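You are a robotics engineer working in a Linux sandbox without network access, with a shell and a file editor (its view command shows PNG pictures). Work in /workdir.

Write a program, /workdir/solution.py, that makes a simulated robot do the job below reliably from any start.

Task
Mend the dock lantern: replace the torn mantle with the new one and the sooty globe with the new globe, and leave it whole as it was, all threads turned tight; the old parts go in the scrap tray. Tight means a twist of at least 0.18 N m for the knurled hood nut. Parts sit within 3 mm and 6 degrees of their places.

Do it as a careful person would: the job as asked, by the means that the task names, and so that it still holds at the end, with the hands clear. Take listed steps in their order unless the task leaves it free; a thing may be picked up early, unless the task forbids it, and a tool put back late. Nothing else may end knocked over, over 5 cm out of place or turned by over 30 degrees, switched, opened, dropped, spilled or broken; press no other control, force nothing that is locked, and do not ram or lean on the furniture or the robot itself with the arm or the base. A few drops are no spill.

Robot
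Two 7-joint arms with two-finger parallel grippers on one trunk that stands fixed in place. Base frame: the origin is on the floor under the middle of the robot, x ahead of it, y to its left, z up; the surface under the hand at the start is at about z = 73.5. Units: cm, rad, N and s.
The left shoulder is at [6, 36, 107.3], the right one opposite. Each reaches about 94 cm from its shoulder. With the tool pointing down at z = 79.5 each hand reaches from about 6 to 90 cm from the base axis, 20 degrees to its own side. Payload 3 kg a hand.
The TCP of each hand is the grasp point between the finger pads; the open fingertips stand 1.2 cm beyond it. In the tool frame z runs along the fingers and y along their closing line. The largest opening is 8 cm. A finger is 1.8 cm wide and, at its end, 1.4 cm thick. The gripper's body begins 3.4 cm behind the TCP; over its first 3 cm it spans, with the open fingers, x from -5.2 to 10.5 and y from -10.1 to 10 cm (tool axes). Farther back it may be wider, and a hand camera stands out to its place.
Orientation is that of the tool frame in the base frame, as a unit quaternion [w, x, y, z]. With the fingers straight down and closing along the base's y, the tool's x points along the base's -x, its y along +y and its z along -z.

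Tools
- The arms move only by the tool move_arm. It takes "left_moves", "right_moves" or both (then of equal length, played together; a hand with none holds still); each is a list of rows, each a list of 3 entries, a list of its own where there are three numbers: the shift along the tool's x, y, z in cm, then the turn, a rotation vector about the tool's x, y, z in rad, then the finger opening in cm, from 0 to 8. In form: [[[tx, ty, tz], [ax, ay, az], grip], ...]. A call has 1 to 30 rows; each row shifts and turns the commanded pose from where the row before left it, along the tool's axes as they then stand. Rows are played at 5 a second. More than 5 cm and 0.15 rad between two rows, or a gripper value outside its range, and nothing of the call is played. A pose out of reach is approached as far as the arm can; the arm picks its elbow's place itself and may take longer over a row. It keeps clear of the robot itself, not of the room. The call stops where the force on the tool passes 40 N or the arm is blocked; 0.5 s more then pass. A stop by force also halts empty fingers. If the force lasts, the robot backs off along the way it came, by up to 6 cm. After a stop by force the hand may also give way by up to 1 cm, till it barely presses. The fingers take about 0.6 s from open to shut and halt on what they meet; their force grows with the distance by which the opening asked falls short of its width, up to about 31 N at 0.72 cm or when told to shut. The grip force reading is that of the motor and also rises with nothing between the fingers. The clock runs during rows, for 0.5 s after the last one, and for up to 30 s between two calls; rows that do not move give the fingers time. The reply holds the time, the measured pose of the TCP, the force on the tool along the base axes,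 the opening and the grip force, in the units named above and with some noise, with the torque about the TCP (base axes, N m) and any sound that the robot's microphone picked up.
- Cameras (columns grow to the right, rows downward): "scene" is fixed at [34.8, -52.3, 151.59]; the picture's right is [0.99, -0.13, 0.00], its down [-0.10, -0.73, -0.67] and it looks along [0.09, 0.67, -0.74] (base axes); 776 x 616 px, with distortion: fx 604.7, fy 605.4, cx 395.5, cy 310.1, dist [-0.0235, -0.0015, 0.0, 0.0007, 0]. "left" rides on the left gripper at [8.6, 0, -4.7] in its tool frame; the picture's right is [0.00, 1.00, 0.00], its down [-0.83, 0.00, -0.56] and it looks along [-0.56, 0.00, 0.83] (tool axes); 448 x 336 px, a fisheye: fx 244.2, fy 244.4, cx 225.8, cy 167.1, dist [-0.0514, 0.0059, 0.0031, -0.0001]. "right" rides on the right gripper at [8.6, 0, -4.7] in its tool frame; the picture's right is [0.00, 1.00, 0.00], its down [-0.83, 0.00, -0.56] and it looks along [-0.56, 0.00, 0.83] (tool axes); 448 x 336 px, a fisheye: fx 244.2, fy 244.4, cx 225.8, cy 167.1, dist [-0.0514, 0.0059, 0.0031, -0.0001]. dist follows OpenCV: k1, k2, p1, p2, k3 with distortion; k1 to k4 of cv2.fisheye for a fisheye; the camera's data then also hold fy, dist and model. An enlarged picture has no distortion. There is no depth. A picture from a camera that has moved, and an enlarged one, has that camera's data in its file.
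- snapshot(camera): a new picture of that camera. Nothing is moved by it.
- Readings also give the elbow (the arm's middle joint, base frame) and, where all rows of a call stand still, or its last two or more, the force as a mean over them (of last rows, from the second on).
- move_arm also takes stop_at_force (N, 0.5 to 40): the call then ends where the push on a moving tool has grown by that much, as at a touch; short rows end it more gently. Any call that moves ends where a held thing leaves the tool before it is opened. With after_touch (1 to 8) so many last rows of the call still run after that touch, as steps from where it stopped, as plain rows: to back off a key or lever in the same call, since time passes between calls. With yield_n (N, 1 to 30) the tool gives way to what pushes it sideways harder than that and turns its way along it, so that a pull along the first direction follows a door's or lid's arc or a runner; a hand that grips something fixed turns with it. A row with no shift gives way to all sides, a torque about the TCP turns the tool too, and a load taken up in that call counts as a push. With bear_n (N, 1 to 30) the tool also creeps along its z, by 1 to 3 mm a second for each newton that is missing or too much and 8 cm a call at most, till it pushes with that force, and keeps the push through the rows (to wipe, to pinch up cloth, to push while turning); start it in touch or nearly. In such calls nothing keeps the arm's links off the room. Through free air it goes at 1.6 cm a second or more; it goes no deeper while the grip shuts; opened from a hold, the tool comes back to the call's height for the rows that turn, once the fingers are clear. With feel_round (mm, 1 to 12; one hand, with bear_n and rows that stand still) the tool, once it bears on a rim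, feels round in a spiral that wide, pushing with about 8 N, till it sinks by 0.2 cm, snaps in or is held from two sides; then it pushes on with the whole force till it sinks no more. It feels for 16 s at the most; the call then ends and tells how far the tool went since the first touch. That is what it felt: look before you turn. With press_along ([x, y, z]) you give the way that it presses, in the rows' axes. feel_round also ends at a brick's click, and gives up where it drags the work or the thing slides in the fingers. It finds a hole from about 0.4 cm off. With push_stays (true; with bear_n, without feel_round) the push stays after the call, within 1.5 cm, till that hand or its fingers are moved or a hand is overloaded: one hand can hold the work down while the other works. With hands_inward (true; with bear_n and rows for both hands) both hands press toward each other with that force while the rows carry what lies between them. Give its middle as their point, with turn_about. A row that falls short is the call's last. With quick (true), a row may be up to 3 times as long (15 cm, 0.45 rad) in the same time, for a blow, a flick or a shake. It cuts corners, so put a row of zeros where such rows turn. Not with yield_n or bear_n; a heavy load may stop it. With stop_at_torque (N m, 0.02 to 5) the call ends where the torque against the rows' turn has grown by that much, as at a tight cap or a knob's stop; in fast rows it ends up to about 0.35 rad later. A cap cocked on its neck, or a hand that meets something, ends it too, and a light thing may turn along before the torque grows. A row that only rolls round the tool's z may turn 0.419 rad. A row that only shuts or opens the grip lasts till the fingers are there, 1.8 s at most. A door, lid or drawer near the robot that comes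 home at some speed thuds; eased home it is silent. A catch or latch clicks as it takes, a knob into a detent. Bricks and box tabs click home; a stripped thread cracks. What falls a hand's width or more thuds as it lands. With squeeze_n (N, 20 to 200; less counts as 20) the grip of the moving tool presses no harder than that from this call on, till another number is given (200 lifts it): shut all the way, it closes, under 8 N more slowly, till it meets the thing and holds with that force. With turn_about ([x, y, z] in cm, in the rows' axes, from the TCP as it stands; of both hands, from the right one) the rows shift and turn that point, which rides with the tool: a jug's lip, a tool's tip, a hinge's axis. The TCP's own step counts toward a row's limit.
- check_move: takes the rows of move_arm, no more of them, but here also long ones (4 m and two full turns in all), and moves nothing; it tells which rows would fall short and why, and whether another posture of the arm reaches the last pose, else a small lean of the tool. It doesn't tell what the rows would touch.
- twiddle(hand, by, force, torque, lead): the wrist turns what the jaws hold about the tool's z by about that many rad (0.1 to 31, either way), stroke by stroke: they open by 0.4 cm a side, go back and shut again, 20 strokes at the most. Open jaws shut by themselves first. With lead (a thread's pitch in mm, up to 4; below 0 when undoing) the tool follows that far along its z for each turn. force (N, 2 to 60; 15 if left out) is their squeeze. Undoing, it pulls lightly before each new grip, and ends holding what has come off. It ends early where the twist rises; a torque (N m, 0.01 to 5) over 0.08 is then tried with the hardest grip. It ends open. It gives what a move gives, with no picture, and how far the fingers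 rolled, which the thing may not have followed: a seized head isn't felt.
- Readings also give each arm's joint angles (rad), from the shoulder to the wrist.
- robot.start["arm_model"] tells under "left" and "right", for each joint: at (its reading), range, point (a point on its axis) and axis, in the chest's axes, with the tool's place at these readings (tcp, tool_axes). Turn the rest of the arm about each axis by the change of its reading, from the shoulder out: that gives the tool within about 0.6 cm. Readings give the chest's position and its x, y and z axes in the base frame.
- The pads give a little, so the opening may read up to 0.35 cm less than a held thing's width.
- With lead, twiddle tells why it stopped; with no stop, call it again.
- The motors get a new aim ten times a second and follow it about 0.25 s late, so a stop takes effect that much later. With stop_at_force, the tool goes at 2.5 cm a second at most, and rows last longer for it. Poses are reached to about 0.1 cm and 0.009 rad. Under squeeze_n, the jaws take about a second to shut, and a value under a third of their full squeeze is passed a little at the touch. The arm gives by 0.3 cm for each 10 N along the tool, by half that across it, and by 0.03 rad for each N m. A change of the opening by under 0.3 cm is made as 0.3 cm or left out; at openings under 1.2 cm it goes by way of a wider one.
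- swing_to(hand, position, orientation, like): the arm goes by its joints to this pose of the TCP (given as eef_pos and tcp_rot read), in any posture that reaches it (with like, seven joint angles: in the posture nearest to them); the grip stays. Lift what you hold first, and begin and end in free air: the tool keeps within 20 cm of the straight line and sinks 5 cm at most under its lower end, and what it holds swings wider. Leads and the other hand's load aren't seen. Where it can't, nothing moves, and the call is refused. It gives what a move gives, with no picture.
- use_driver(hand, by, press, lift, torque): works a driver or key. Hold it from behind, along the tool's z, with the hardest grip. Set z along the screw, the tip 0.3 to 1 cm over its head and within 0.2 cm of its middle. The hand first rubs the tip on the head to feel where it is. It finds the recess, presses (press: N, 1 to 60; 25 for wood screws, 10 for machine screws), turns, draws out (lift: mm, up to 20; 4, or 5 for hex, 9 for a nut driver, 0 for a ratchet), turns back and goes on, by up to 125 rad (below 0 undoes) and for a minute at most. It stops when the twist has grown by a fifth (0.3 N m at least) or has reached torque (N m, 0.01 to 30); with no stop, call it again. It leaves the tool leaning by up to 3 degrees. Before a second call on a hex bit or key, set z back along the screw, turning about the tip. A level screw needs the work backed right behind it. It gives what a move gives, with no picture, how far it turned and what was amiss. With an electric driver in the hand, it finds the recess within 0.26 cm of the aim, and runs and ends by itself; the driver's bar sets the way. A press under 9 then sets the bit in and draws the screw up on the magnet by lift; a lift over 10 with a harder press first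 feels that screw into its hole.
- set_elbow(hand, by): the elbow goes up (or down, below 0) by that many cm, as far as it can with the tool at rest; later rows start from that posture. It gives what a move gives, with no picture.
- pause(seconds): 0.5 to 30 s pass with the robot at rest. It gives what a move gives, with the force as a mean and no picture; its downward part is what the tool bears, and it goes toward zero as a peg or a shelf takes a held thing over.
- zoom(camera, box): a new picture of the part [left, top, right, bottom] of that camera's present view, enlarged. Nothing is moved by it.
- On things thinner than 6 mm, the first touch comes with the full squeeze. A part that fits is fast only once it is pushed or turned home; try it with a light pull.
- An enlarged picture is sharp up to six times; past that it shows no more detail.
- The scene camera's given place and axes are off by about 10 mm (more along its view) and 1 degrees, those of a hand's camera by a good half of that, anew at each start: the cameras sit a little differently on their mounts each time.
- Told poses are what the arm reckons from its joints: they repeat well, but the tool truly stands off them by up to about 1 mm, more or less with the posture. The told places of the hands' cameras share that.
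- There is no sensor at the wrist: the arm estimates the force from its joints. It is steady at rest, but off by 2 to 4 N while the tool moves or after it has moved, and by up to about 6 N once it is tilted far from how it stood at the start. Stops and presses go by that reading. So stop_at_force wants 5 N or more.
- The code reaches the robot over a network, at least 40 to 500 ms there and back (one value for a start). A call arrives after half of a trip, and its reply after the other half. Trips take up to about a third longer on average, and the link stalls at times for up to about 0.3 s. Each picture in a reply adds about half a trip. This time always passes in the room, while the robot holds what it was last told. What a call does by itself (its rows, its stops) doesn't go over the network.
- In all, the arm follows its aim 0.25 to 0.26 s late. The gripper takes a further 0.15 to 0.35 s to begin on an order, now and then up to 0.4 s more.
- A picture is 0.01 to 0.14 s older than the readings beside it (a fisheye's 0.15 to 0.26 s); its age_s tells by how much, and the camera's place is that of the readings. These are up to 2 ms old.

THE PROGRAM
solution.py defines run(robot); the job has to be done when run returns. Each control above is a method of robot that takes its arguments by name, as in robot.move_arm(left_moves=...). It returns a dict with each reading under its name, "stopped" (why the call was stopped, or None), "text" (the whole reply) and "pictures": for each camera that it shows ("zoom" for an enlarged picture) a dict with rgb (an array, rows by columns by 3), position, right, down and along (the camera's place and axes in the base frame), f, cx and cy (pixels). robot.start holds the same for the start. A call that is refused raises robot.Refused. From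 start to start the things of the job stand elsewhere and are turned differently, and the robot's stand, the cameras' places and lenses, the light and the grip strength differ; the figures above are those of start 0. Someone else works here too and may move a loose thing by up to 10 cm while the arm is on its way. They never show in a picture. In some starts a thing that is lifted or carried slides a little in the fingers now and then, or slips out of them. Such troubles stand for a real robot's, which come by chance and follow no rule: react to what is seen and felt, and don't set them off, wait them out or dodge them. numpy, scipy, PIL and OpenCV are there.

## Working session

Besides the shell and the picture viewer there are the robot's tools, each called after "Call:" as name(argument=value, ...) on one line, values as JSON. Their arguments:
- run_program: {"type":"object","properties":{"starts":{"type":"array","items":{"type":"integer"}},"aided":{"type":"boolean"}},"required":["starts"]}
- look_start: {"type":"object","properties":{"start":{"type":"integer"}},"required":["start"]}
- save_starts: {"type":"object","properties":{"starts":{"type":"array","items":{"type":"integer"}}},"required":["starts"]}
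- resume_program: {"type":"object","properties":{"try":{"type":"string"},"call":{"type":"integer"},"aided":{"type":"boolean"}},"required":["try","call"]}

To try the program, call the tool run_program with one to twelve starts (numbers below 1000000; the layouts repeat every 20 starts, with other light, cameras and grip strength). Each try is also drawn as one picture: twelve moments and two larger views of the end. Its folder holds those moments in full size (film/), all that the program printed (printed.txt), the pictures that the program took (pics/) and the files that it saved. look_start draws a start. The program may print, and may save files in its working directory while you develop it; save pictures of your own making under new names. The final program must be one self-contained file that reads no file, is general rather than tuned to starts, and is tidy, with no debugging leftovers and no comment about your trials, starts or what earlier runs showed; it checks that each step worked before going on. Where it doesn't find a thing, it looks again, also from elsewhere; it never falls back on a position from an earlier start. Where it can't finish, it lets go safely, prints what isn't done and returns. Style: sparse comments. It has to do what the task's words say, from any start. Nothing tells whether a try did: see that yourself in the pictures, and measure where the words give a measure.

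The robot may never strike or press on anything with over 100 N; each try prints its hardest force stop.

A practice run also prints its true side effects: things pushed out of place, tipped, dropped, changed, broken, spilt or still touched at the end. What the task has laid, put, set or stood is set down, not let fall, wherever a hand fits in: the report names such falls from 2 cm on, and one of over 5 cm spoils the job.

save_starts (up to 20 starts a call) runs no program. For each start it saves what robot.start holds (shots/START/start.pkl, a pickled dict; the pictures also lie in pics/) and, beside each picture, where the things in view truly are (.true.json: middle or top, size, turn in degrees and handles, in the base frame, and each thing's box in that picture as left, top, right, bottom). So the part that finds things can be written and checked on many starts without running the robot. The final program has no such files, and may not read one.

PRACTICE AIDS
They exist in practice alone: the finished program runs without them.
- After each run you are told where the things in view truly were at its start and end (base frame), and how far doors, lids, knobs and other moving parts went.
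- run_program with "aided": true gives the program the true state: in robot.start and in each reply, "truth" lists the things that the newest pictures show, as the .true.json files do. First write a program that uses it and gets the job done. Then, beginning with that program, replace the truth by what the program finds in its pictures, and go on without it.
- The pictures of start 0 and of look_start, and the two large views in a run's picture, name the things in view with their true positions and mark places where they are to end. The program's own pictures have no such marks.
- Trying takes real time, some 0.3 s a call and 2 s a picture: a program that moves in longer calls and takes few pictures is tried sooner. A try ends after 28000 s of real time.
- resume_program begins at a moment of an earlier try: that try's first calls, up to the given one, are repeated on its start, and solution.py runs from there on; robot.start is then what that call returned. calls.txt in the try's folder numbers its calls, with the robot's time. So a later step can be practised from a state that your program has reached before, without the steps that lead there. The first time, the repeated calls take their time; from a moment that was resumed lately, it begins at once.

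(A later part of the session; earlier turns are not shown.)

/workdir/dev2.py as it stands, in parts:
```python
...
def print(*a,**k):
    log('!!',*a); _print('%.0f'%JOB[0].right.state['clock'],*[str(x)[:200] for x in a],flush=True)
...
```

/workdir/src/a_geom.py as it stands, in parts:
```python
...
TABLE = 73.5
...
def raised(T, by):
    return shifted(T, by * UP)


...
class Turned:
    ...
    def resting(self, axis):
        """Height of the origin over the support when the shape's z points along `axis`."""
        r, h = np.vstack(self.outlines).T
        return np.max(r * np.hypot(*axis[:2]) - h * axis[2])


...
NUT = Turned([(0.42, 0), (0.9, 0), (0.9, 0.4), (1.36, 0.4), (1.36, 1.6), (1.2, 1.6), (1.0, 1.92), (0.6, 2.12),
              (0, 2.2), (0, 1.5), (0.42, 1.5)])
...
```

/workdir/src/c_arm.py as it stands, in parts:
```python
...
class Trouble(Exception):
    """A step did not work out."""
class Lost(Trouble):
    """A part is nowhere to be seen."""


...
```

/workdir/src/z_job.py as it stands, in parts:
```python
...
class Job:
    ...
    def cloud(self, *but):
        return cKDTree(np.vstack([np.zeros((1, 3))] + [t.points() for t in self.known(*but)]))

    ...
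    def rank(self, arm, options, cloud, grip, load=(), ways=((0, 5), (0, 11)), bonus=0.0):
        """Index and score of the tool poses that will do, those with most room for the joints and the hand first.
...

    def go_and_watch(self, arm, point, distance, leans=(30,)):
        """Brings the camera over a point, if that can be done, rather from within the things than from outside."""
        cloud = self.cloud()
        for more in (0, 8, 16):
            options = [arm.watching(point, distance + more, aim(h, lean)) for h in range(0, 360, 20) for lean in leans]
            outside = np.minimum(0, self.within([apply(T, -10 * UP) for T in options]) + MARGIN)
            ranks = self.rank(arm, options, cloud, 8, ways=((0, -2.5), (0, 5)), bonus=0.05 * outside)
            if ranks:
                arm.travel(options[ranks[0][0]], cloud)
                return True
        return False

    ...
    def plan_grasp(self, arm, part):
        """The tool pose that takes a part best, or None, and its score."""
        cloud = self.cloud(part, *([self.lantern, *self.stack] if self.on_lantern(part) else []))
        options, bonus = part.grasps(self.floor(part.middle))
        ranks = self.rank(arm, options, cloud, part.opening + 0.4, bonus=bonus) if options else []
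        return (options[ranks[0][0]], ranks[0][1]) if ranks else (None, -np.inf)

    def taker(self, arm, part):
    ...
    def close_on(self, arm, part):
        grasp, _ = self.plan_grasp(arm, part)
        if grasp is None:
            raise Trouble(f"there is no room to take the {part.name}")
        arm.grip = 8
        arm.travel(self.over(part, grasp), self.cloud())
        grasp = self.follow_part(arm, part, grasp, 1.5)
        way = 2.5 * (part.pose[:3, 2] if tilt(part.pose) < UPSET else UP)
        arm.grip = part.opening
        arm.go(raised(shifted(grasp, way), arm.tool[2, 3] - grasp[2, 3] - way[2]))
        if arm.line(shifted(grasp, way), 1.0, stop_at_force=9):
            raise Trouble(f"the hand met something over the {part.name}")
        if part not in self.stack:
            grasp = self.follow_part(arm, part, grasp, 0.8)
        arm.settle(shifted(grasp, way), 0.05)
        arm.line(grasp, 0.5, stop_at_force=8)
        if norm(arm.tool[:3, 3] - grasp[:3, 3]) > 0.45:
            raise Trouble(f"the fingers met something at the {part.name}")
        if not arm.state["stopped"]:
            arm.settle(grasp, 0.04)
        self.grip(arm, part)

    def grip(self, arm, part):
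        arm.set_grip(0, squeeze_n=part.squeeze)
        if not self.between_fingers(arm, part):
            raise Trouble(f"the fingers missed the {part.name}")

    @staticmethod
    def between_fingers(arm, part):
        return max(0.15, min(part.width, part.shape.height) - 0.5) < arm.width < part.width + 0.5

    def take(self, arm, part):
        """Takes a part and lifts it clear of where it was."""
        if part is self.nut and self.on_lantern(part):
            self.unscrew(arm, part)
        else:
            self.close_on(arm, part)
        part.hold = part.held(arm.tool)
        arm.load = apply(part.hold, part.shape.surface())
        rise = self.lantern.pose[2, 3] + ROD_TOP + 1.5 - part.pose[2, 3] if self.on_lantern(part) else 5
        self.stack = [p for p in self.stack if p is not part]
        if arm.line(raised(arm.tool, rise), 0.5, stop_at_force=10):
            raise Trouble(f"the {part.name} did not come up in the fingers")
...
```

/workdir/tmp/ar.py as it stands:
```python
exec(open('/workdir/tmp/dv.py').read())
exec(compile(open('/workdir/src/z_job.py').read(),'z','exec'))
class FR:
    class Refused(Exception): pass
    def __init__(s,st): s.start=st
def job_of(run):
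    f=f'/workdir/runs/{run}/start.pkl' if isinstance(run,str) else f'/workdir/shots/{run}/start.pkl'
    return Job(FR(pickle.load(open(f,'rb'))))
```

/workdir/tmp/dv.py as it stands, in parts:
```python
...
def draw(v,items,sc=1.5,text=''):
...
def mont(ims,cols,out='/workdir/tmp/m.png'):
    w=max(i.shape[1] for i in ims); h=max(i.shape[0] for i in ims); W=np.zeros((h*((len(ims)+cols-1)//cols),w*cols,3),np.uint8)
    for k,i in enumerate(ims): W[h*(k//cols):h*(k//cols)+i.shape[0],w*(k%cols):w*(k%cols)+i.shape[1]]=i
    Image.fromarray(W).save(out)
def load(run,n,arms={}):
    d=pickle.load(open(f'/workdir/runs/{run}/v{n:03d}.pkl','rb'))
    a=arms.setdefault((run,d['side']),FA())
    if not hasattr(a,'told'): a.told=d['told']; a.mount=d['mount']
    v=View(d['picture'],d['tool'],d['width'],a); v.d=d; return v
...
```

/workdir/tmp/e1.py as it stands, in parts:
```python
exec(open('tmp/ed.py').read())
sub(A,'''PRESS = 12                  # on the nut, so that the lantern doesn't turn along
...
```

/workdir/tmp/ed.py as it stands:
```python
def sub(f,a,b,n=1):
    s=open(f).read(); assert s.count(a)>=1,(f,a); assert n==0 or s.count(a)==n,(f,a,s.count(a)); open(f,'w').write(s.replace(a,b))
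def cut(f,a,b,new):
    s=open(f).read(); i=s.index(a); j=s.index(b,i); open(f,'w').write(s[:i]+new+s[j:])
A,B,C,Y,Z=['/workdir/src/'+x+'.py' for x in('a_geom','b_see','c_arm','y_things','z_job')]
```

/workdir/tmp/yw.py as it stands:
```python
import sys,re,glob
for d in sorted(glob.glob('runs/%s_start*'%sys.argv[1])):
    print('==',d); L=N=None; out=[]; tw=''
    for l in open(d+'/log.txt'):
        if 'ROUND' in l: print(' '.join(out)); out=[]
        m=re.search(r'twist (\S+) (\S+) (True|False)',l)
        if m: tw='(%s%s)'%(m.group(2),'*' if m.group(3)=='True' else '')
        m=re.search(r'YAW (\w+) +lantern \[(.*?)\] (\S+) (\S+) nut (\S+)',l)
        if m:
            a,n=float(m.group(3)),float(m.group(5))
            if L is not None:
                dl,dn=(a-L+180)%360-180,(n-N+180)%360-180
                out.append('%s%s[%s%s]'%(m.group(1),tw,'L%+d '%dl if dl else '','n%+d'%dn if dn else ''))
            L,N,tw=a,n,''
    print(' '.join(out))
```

```bash
cd /workdir && python tmp/yw.py 039; grep -h "twiddle  \|!!\|SOUND" runs/039*/log.txt | cut -c1-170
```

```text
== runs/039_start11169

t(0.77)[n+44] t(4.18)[n-119] t(4.18)[n-120] t(4.18)[n-121] t(4.18)[n-120] t(4.18)[n-119] t(4.18)[n-120] t(4.17)[n-121] t(4.18)[n-119] t(4.18)[n-120] twiddle33[n-169] t(4.18)[n+113] t(4.18)[n+120] t(4.18)[n+121] t(4.17)[n+120] t(4.18)[n+120] t(4.18)[n+120] t(4.18)[n+120] t(4.19)[n+120] t(2.99)[n-172] t(1.35*)[n-78] t(0.53)[n-8] t(0.03*)[n+7] t(0.53)[n-12] t(0.01*)[n+1] t(0.53)[n-1] t(0.01*)[n+1] t(0.52)[n-1]
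before[] t(0.76)[n+32] t(4.18)[n-127] t(4.19)[n-122] t(4.18)[n-121] t(4.17)[n-121] t(4.18)[n-121] t(4.18)[n-120] t(4.18)[n-121] t(4.18)[n-120] t(4.18)[n-121] twiddle33[n-169] t(4.18)[n-156] t(4.18)[n+119] t(4.18)[n+120] t(4.18)[n+120] t(4.19)[n+120] t(4.18)[n+121] t(4.18)[n+120] t(4.18)[n+120] t(3.00)[n-173] t(1.48*)[n-85] t(0.52)[n-5] t(0.07*)[L-1 n+2] t(0.52)[n-2] t(0.00*)[L+1 ] t(0.54)[] end[]
== runs/039_start12170

t(0.77)[n+50] t(4.18)[n-121] t(4.18)[n-122] t(4.18)[n-122] t(4.18)[n-121] t(4.19)[n-125] t(4.18)[n-121] t(4.19)[n-120] t(4.18)[n-121] t(4.18)[n-120] twiddle33[n-171] t(4.19)[n+100] t(4.18)[n+121] t(4.18)[n+121] t(4.18)[n+121] t(4.17)[n+123] t(4.18)[n+123] t(4.17)[n+123] t(4.19)[n+120] t(3.00)[n-172] t(1.55*)[n-90] t(0.55)[n-11] t(0.08*)[n+1] t(0.55)[n-9] t(0.15*)[L+1 n+2] t(0.54)[n-13]
before[] t(0.76)[L+3 n+11] t(4.17)[n-145] t(4.17)[n-121] t(4.18)[n-119] t(4.18)[n-120] t(4.18)[n-120] t(4.18)[n-120] t(4.18)[n-120] t(4.18)[n-120] t(4.18)[n-120] twiddle33[n-170] t(4.17)[n+112] t(4.18)[n+121] t(4.19)[n+120] t(4.18)[n+120] t(4.18)[n+120] t(4.18)[n+120] t(4.18)[n+120] t(4.19)[n+120] t(3.00)[n-172] t(1.62*)[n-92] t(0.53)[L-1 n-10] t(0.01*)[L+1 n+3] t(0.53)[L-1 n-10] t(0.17*)[L+1 ] t(0.55)[n-8] end[]
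== runs/039_start137

t(0.77)[n+45] t(4.18)[n-121] t(4.18)[n-127] t(4.18)[n-121] t(4.17)[n-121] t(4.17)[n-120] t(4.18)[n-120] t(4.18)[n-120] t(4.18)[n-120] t(4.17)[n-121] twiddle40[n-130] t(0.56*)[n-108] t(0.77)[n-44] t(4.18)[n+121] t(4.19)[n+120] t(4.17)[n+121] t(2.01*)[n-114] t(0.73*)[n-37] t(0.62*)[n-36] t(0.28*)[n-16] t(0.77)[n-40] t(0.51*)[n-29] t(0.27*)[n-16] t(0.23*)[n-13] t(0.76)[n-43] t(4.18)[n+119] t(0.24*)[n-14] t(0.26*)[n-14] t(0.77)[n-46] t(4.17)[n+122] t(2.71*)[n-155] t(0.77)[n-43] t(3.00)[n-173] t(1.85*)[n-110] t(0.53)[n-6] t(0.29*)[n+1] t(0.55)[n-10] t(0.02*)[n+1] t(0.52)[n-5]
before[] t(0.75)[L+4 n+8] t(4.18)[n-164] t(4.18)[L+1 n-121] t(4.18)[n-120] t(4.18)[n-120] t(4.18)[n-120] t(4.18)[n-120] t(4.18)[L+1 n-121] t(4.18)[n-119] t(4.18)[n-120] twiddle35[n-160] end[n+134]
 158.3 #95 v8     twiddle  [42.71  1.13 97.41] -3.316 it has come off its thread and is still held
 367.2 #252 v18 !! The lantern is mended.
 508.5 #340 v19     twiddle  [42.79  1.21 97.41] -3.316 it has come off its thread and is still held
 545.8 #369 v24 !! Trying again, as the hood nut did not come up in the fingers.
 756.8 #513 v33 !! The lantern is mended.
 169.5 #94 v8     twiddle  [39.54 -2.49 97.52] -3.316 it has come off its thread and is still held
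 412.8 #257 v18 !! The lantern is mended.
 557.8 #338 v19     twiddle  [39.8  -2.38 97.49] -3.316 it has come off its thread and is still held
 792.5 #492 v29 !! The lantern is mended.
 191.0 #110 v8     twiddle  [44.68  3.71 97.48] -4.014 it has come off its thread and is still held
 567.5 #382 v18 !! The lantern is mended.
 734.2 #481 v19     twiddle  [45.06  3.99 97.54] -3.491 it has come off its thread and is still held
 774.3 #508 v24 !! Trying again, as the hood nut did not come up in the fingers.
 900.3 #574 v38 !! Trying again, as the hood nut did not come up in the fingers.
 936.5 #588 v43 !! Trying again, as the hood nut is not where it was.
 963.9 #596 v45 !! Trying again, as the hood nut is not where it was.
 987.7 #604 v47 !! Trying again, as the hood nut is not where it was.
1006.2 #608 v47 !! Trying again, as there is no room to take the hood nut.
1007.5 #609 v47 !! Trying again, as there is no room to take the hood nut.
1009.0 #610 v47 !! Trying again, as there is no room to take the hood nut.
1010.4 #611 v47 !! Trying again, as there is no room to take the hood nut.
1011.9 #612 v47 !! Trying again, as there is no room to take the hood nut.
1013.4 #613 v47 !! Trying again, as there is no room to take the hood nut.
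1014.9 #614 v47 !! Trying again, as there is no room to take the hood nut.
1016.4 #615 v47 !! Stopped, as the hood nut could not be moved. Not done: screwing the nut on.
```

```bash
cd /workdir && awk '$1>734' runs/039_start137/log.txt | grep -v "no room" | cut -c1-190; cat tmp/dv.py | head -40; ls runs/039_start137/film
```

```text
 734.2 #481 v19     twiddle  [45.06  3.99 97.54] -3.491 it has come off its thread and is still held
 734.2 #482 v19       YAW twiddle35 lantern [45.  4.] -75.0 0 nut 320.0 97.0
 736.8 #485 v20   hold hood nut w 2.71 d [ 0.05  0.02 -0.06] [-0.05  0.59  0.  ] q0.68  0.6 ERR [0.06 0.09 0.07] (true tilt 0)
 743.8 #489 v21   hold hood nut w 2.71 d [-0.    0.02  0.  ] [ 0.03  0.11 -0.  ] q0.74  0.3 ERR [ 0.05 -0.05 -0.01] (true tilt 0)
 748.2 #491 v21     touch [ 65.39 -11.61  75.19] [-0.4, -0.5, -1.1] d): the force on the tool changed by as mu
 749.6 #492 v21  let go hood nut [ 65.33 -11.65  74.64] tilt 0.4 ERR [ 0.13 -0.05  0.04] (true tilt 0) hd 0 lean 1 [ 0.08  0.82  0.33  1.78 -0.41  0.62 -2.5 ]
 752.8 #495 v22   inspect hood nut [ 65.21 -11.62  74.6 ] tilt 0.0 ERR [ 0.01 -0.02  0.  ] (true tilt 0) q0.74
 752.8 #495 v22 MOVE hood nut screw_on
 755.8 #497 v23   inspect hood nut [ 65.23 -11.6   74.59] tilt 0.0 ERR [ 0.03  0.   -0.01] (true tilt 0) q0.76
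 761.3 #500 v24   inspect hood nut [ 65.24 -11.63  74.59] tilt 0.0 ERR [ 0.04 -0.03 -0.01] (true tilt 0) q0.74
 771.9 #507 v24  closed hood nut 2.67 31.6 hd -10 lean 0 [ 0.1   0.81  0.3   1.8  -0.39  0.59 -2.33]
 774.3 #508 v24     touch [ 65.2  -11.68  79.3 ] [-0.8, -0.8, -1.1] d): the held thing left the tool; the comm
 774.3 #508 v24 !! Trying again, as the hood nut did not come up in the fingers.
 777.1 #510 v24  let go hood nut [ 65.2  -11.69  78.8 ] tilt 0.0 ERR [0.8  4.41 4.2 ] (true tilt 180) hd -10 lean 0 [ 0.07  0.72  0.33  1.83 -0.37  0.65 -2.34]
 789.7 #512 v24  find hood nut [ 65.2  -11.69  78.8 ]
 796.9 #516 v26   inspect hood nut [ 64.28 -15.97  74.61] tilt 172.4 ERR [-0.12  0.13  0.01] (true tilt 180) q0.77
 801.4 #518 v27   inspect hood nut [ 64.3  -16.07  74.65] tilt 179.6 ERR [-0.1   0.03  0.05] (true tilt 180) q0.75
 806.5 #521 v28   inspect hood nut [ 64.3  -16.06  74.62] tilt 179.4 ERR [-0.1   0.04  0.02] (true tilt 180) q0.79
 811.2 #523 v28     touch [ 64.27 -15.93  75.42] [-1.3, -2.4, -0.6] ): the force on the tool changed by as muc
 813.0 #524 v28  closed hood nut 2.67 31.8 hd -121 lean 39 [ 0.4   0.96  0.08  1.42 -0.54  1.33 -0.32]
 816.1 #526 v29   hold hood nut w 2.67 d [ 0.    0.22 -0.  ] [ 0.22 -0.61  0.  ] q0.66  178.8 ERR [-0.13  0.02  0.03] (true tilt 171)
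 824.9 #528 v30   hold hood nut w 2.67 d [ 0.02  0.01 -0.05] [ 0.22  0.06 -0.  ] q0.59  109.7 ERR [ 0.15 -0.15  0.01] (true tilt 110)
 829.3 #530 v30     touch [62.85 -2.31 75.31] [0.3, -2.6, -1.3] d): the force on the tool changed by as mu
 830.6 #531 v30  let go hood nut [62.26 -2.62 74.93] tilt 109.6 ERR [1.66 0.18 0.33] (true tilt 177) hd 16 lean 31 [ 0.14  1.28  0.65  0.99 -0.44  1.54 -2.73]
 834.0 #534 v31   inspect hood nut [60.56 -2.72 74.58] tilt 179.5 ERR [-0.04 -0.02 -0.02] (true tilt 180) q0.65
 839.0 #537 v32   inspect hood nut [60.57 -2.7  74.62] tilt 179.2 ERR [-0.03 -0.    0.02] (true tilt 180) q0.61
 843.6 #540 v33   inspect hood nut [60.58 -2.74 74.6 ] tilt 179.6 ERR [-0.02 -0.04  0.  ] (true tilt 180) q0.68
 856.8 #549 v33  closed hood nut 2.67 31.9 hd -1 lean 20 [ 0.21  0.95  0.36  1.51 -0.15  1.04 -2.56]
 859.9 #551 v34   hold hood nut w 2.67 d [-0.06  0.02  0.01] [-0.14  0.4   0.  ] q0.68  179.9 ERR [-0.12  0.01 -0.01] (true tilt 180)
 869.8 #555 v35   hold hood nut w 2.67 d [-0. -0.  0.] [-0.06  0.03  0.  ] q0.72  103.6 ERR [ 0.   -0.03 -0.04] (true tilt 104)
 874.1 #557 v35     touch [ 69.58 -20.28  75.25] [-1.2, -1.0, 0.4] ): the force on the tool changed by as muc
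 875.5 #558 v35  let go hood nut [ 69.81 -20.71  75.05] tilt 103.9 ERR [-0.59 -0.71  0.15] (true tilt 90) hd -60 lean 56 [ 0.77  0.95 -0.4   1.7  -0.99  0.82 -0.77]
 878.6 #561 v36   inspect hood nut [ 70.4  -19.97  74.8 ] tilt 89.1 ERR [-0.    0.03 -0.1 ] (true tilt 90) q0.61
 883.3 #563 v37   inspect hood nut [ 70.39 -20.02  74.96] tilt 91.5 ERR [-0.01 -0.02  0.06] (true tilt 90) q0.65
 888.0 #566 v38   inspect hood nut [ 70.37 -19.97  74.88] tilt 91.8 ERR [-0.03  0.03 -0.02] (true tilt 90) q0.84
 898.1 #573 v38  closed hood nut 2.67 32.6 hd -62 lean 23 [-0.17  0.94  0.39  1.58  0.07  0.82 -2.02]
 900.3 #574 v38     touch [ 70.64 -20.44  78.89] [-1.3, 0.2, 1.7] ): the held thing left the tool; the comma
 900.3 #574 v38 !! Trying again, as the hood nut did not come up in the fingers.
 903.1 #576 v38  let go hood nut [ 70.4  -19.97  78.63] tilt 91.8 ERR [-12.2   -5.27   3.73] (true tilt 90) hd -62 lean 23 [-0.18  0.87  0.41  1.6   0.08  0.86 -2.  ]
 915.9 #578 v38  find hood nut [ 70.4  -19.97  78.63]
 924.4 #582 v40   inspect hood nut None q0.54
 932.6 #586 v42   inspect hood nut [57.56 20.57 75.79] tilt 177.7 ERR [-25.04  35.27   0.89] (true tilt 90) q0.69
 936.5 #588 v43   inspect hood nut [58.95 20.09 76.18] tilt 173.5 ERR [-23.65  34.79   1.28] (true tilt 90) q0.61
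 936.5 #588 v43 !! Trying again, as the hood nut is not where it was.
 958.6 #593 v44   inspect hood nut [60.02 19.86 76.81] tilt 168.8 ERR [-22.58  34.56   1.91] (true tilt 90) q0.67
 963.9 #596 v45   inspect hood nut [59.87 19.71 77.67] tilt 167.7 ERR [-22.73  34.41   2.77] (true tilt 90) q0.65
 963.9 #596 v45 !! Trying again, as the hood nut is not where it was.
 981.7 #601 v46   inspect hood nut [59.71 19.7  76.66] tilt 167.4 ERR [-22.89  34.4    1.76] (true tilt 90) q0.62
 987.7 #604 v47   inspect hood nut [60.27 20.02 73.28] tilt 0.0 ERR [-22.33  34.72  -1.62] (true tilt 90) q0.69
 987.7 #604 v47 !! Trying again, as the hood nut is not where it was.
1016.4 #615 v47 !! Stopped, as the hood nut could not be moved. Not done: screwing the nut on.
1018.6 #618 v47       YAW end    lantern [45.  4.] -75.0 0 nut 94.0 74.9
import sys,pickle,time; sys.path.insert(0,'/workdir')
import glob
for f in sorted(glob.glob('/workdir/src/[a-y]_*.py')): exec(compile(open(f).read(),f,'exec'))
np.set_printoptions(precision=2,suppress=True,linewidth=200)
from PIL import Image
MT=pose((8.6,0,-4.74),np.array([[0,1,0],[-.827,0,-.5622],[-.5622,0,.827]]).T)
class FA:
    def __init__(s): s.mount=MT.copy()
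def oldview(f,arm):
    d=pickle.load(open(f,'rb')); Rc=np.c_[d['right'],d['down'],d['along']]
    return View(d,pose(d['tool'][0],Rc@MT[:3,:3].T),d['width'],arm)
def draw(v,items,sc=1.5,text=''):
    im=v.picture['rgb'].copy(); im[v.usable<.5]=(im[v.usable<.5]*[1,.6,1]).astype(np.uint8)
    im=cv2.resize(im,None,fx=sc,fy=sc,interpolation=cv2.INTER_CUBIC)
    for k,(sh,T) in enumerate(items):
        _,at,_=v.outline(sh,T)
        for u in at:
            if np.all(np.abs(u)<5000): cv2.circle(im,tuple(np.round(((u+.5)*sc-.5)*16).astype(int).tolist()),16,[(0,255,0),(0,255,255),(255,0,255),(0,80,255),(255,255,0)][k%5],-1,cv2.LINE_AA,4)
    cv2.putText(im,text,(4,14),0,.5,(0,255,255),1)
    return im
def mont(ims,cols,out='/workdir/tmp/m.png'):
    w=max(i.shape[1] for i in ims); h=max(i.shape[0] for i in ims); W=np.zeros((h*((len(ims)+cols-1)//cols),w*cols,3),np.uint8)
    for k,i in enumerate(ims): W[h*(k//cols):h*(k//cols)+i.shape[0],w*(k%cols):w*(k%cols)+i.shape[1]]=i
    Image.fromarray(W).save(out)
def load(run,n,arms={}):
    d=pickle.load(open(f'/workdir/runs/{run}/v{n:03d}.pkl','rb'))
    a=arms.setdefault((run,d['side']),FA())
    if not hasattr(a,'told'): a.told=d['told']; a.mount=d['mount']
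    v=View(d['picture'],d['tool'],d['width'],a); v.d=d; return v
def dm(a): D=inverse(a.told)@a.mount; return np.r_[a.mount[:3,3]-a.told[:3,3],np.degrees(rotvec(D[:3,:3]))]
00_0s.png
01_43s.png
02_82s.png
03_119s.png
04_171s.png
05_240s.png
06_370s.png
07_511s.png
08_663s.png
09_774s.png
10_910s.png
11_1019s.png
```

```bash
cd /workdir && cat > tmp/f3.py <<'EOF'
exec(open('/workdir/tmp/ar.py').read())
run='039_start137'; J=job_of(run); ims=[]
for n in (39,40,41,42):
    v=load(run,n); tr=v.d['truth']['knurled hood nut']; print(n,v.d['point'],v.d['size'],tr['centre'],v.d['tool'][:3,3])
    im=draw(v,[(NUT,J.nut.resting(np.array([82.6,-14.7,0]),TABLE,90,0))] if n in(39,41) else [],1.0,str(n)); ims.append(im)
mont(ims,2)
EOF
OMP_NUM_THREADS=1 python tmp/f3.py
```

```text
39 [ 70.4  -19.97  75.5 ] 50 [82.6, -14.7, 74.9] [ 69.84 -13.87 108.1 ]
40 [ 82.5  -14.53  75.  ] 6.5360000000000005 [82.6, -14.7, 74.9] [ 73.85 -10.98  84.58]
41 [70.4  -3.97 75.5 ] 50 [82.6, -14.7, 74.9] [ 65.99   0.34 108.11]
42 [58.91 19.25 76.32] 6.5360000000000005 [82.6, -14.7, 74.9] [57.07 20.41 89.52]
```

View /workdir/tmp/m.png

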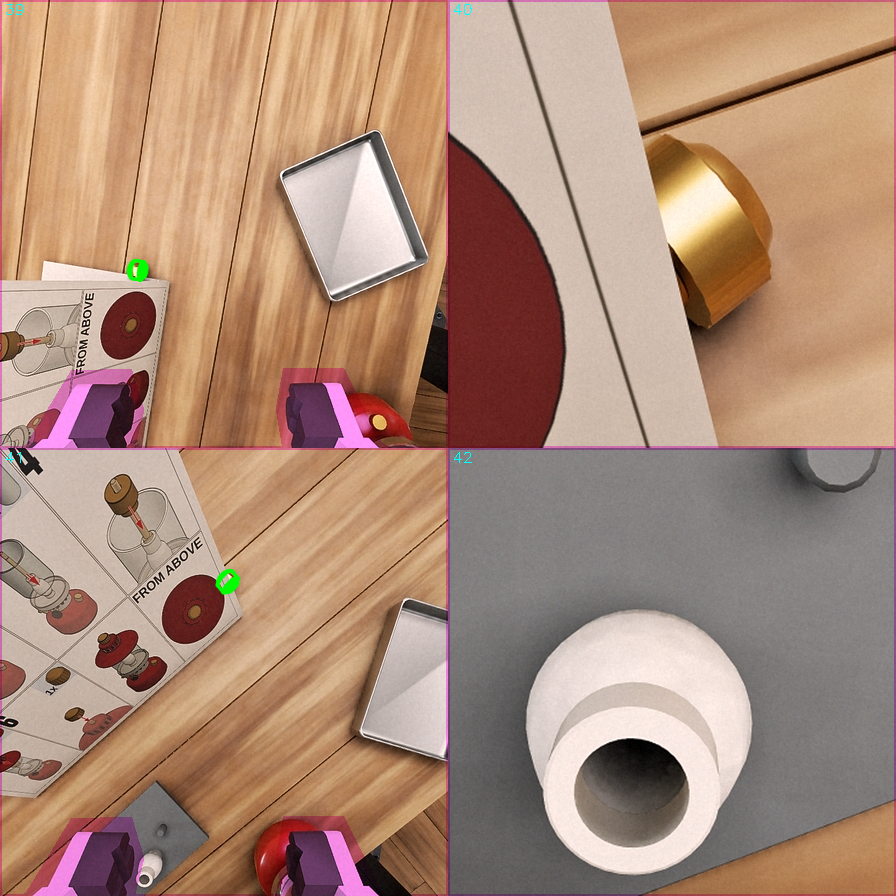

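```bash
cd /workdir && python - <<'EOF'
exec(open('tmp/ed.py').read())
sub(Z,'''    def go_and_watch(self, arm, point, distance, leans=(30,)):
''','''    @staticmethod
    def hidden(arm, options, point, cloud):
        """For each tool pose, whether something stands between its camera and a point."""
        eyes = (np.array(options) @ arm.mount)[:, None, :3, 3]
        return cloud.query(point + (eyes - point) * np.linspace(0.15, 0.9, 20)[:, None])[0].min(1) < 1.3

    def go_and_watch(self, arm, point, distance, leans=(30,)):
''')
sub(Z,'''            ranks = self.rank(arm, options, cloud, 8, ways=((0, -2.5), (0, 5)), bonus=0.05 * outside)
''','''            bonus = 0.05 * outside - self.hidden(arm, options, point, cloud)
            ranks = self.rank(arm, options, cloud, 8, ways=((0, -2.5), (0, 5)), bonus=bonus)
''')
sub(Z,'''        ranks = self.rank(arm, options, cloud, part.opening + 0.4, bonus=bonus) if options else []
        return (options[ranks[0][0]], ranks[0][1]) if ranks else (None, -np.inf)
''','''        if not options:
            return None, -np.inf
        bonus = bonus - 0.7 * self.hidden(arm, [raised(T, 4) for T in options], part.middle, cloud)
        ranks = self.rank(arm, options, cloud, part.opening + 0.4, bonus=bonus)
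        return (options[ranks[0][0]], ranks[0][1]) if ranks else (None, -np.inf)
''')
sub(Z,'''        if grasp is None:
            raise Trouble(f"there is no room to take the {part.name}")
''','''        if grasp is None:
            part.pose = part.pose if part in self.stack else None
            raise Lost(f"there is no room to take the {part.name}")
''')
sub(C,'"""A part is nowhere to be seen."""','"""A part is out of sight or out of reach."""')
EOF
sed -n 67,87p tmp/sim.py | cut -c1-240; grep -n "def surface" -A12 src/*.py | cut -c1-150; grep -n "^LEAFLET" -A4 src/*.py
```

```text
def world(n,rng):
    j=job_of(n); t=TR[n]; j.now=j.nut; j.turned=0; j.depth=.25
    for a in(j.left,j.right): a.job=j
    P=lambda x,y,yaw:pose((x,y,TABLE),spin(np.radians(yaw)*UP))
    L=t['dock lantern']['centre']; j.set_lantern(P(L[0],L[1],0))
    j.tray.pose=P(*t['dock scrap']['top'][:2],t['dock scrap']['yaw'])
    b=t.get('lantern spares board'); g=t['new globe']; m=t['new mantle']
    j.board.pose=P(*b['centre'][:2],b['yaw']) if b else P(*(np.add(g['centre'],m['centre'])/2)[:2],-90)
    lf=t.get('lantern leaflet')
    j.leaflet.pose=P(*LEAF[n]) if n in LEAF else P(*lf['centre'][:2],lf['yaw']) if lf else P(L[0]+38,L[1]+6,-85)
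    for p,d in((j.new_globe,g),(j.new_mantle,m)):
        R=spin(rng.uniform(0,6.3)*UP)@spin([0,np.radians(d['tilt']),0]); p.pose=pose(d['centre']-R@p.shape.middle,R)
    return j
def drop(j,part,near,rng,reach):
    for _ in range(200):
        a=rng.uniform(0,6.3); pl=np.r_[near[:2]+rng.uniform(2,reach)*np.array([np.cos(a),np.sin(a)]),TABLE]
        sl=rng.choice([s for s in part.slants if s!=10 and not(part is j.hood and s)])
        part.pose=part.resting(pl,j.floor(pl),sl,rng.uniform(0,6.3))
        if pl[0]>j.lantern.pose[0,3]-8 and j.cloud(part,j.board).query(part.points())[0].min()>.8 and apart(part.pose,j.lantern.pose)>7: break
    j.stack=[p for p in j.stack if p is not part]
    LOG.append('DROP %s %d at %s'%(part.name,sl,pl[:2]))
src/a_geom.py:144:    def surface(self):
src/a_geom.py-145-        points = []
src/a_geom.py-146-        for o in self.outlines:
src/a_geom.py-147-            for a, b in zip(o, np.roll(o, -1, 0)):
src/a_geom.py-148-                for r, h in np.linspace(a, b, int(norm(b - a)) + 1, endpoint=False):
src/a_geom.py-149-                    t = np.linspace(0, 2 * np.pi, int(8 * r) + 1, endpoint=False)
src/a_geom.py-150-                    points.append(np.c_[r * np.cos(t), r * np.sin(t), np.full(len(t), h)])
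src/a_geom.py-151-        return np.vstack(points)
src/a_geom.py-152-
src/a_geom.py-153-    def resting(self, axis):
src/a_geom.py-154-        """Height of the origin over the support when the shape's z points along `axis`."""
src/a_geom.py-155-        r, h = np.vstack(self.outlines).T
src/a_geom.py-156-        return np.max(r * np.hypot(*axis[:2]) - h * axis[2])
--
src/a_geom.py:176:    def surface(self):
src/a_geom.py-177-        return np.vstack([corner + grid(np.linspace(0, 1, int(norm(a)) + 2), np.linspace(0, 1, int(norm(b)) + 2))
src/a_geom.py-178-                          @ [a, b] for corner, a, b in self.solid])
src/a_geom.py-179-
src/a_geom.py-180-
src/a_geom.py-181-NUT = Turned([(0.42, 0), (0.9, 0), (0.9, 0.4), (1.36, 0.4), (1.36, 1.6), (1.2, 1.6), (1.0, 1.92), (0.6, 2.12),
src/a_geom.py-182-              (0, 2.2), (0, 1.5), (0.42, 1.5)])
src/a_geom.py-183-HOOD = Turned([(0.45, 4.0), (2.2, 4.0), (2.2, 1.9), (5.9, 0), (6.1, 0), (6.1, 0.3), (2.4, 2.1), (2.4, 4.0),
src/a_geom.py-184-               (2.2, 4.2), (0.45, 4.2)])
src/a_geom.py-185-HEAD = Turned([(0.45, 0), (1.1, 0), (1.1, 0.8), (1.6, 0.8), (1.6, 2.1), (1.55, 2.15), (0.45, 2.15)])
src/a_geom.py-186-MANTLE = Turned([(0.7, 0), (1.1, 0), (1.1, 1.0), (1.55, 1.75), (1.65, 2.65), (1.5, 3.7), (1.1, 4.5), (1.1, 5.7),
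src/a_geom.py-187-                 (0.7, 5.7)])
src/a_geom.py-188-GLOBE = Turned([(3.75, 0), (4.1, 0), (4.1, 8.0), (3.75, 8.0)])
src/a_geom.py:197:LEAFLET = Panels(*[((-21, -9.65, 0), (42, 0, 0), (0, 15, 26.5))] * 2, ((-21, 9.65, 0), (42, 0, 0), (0, -10, 16)))
```

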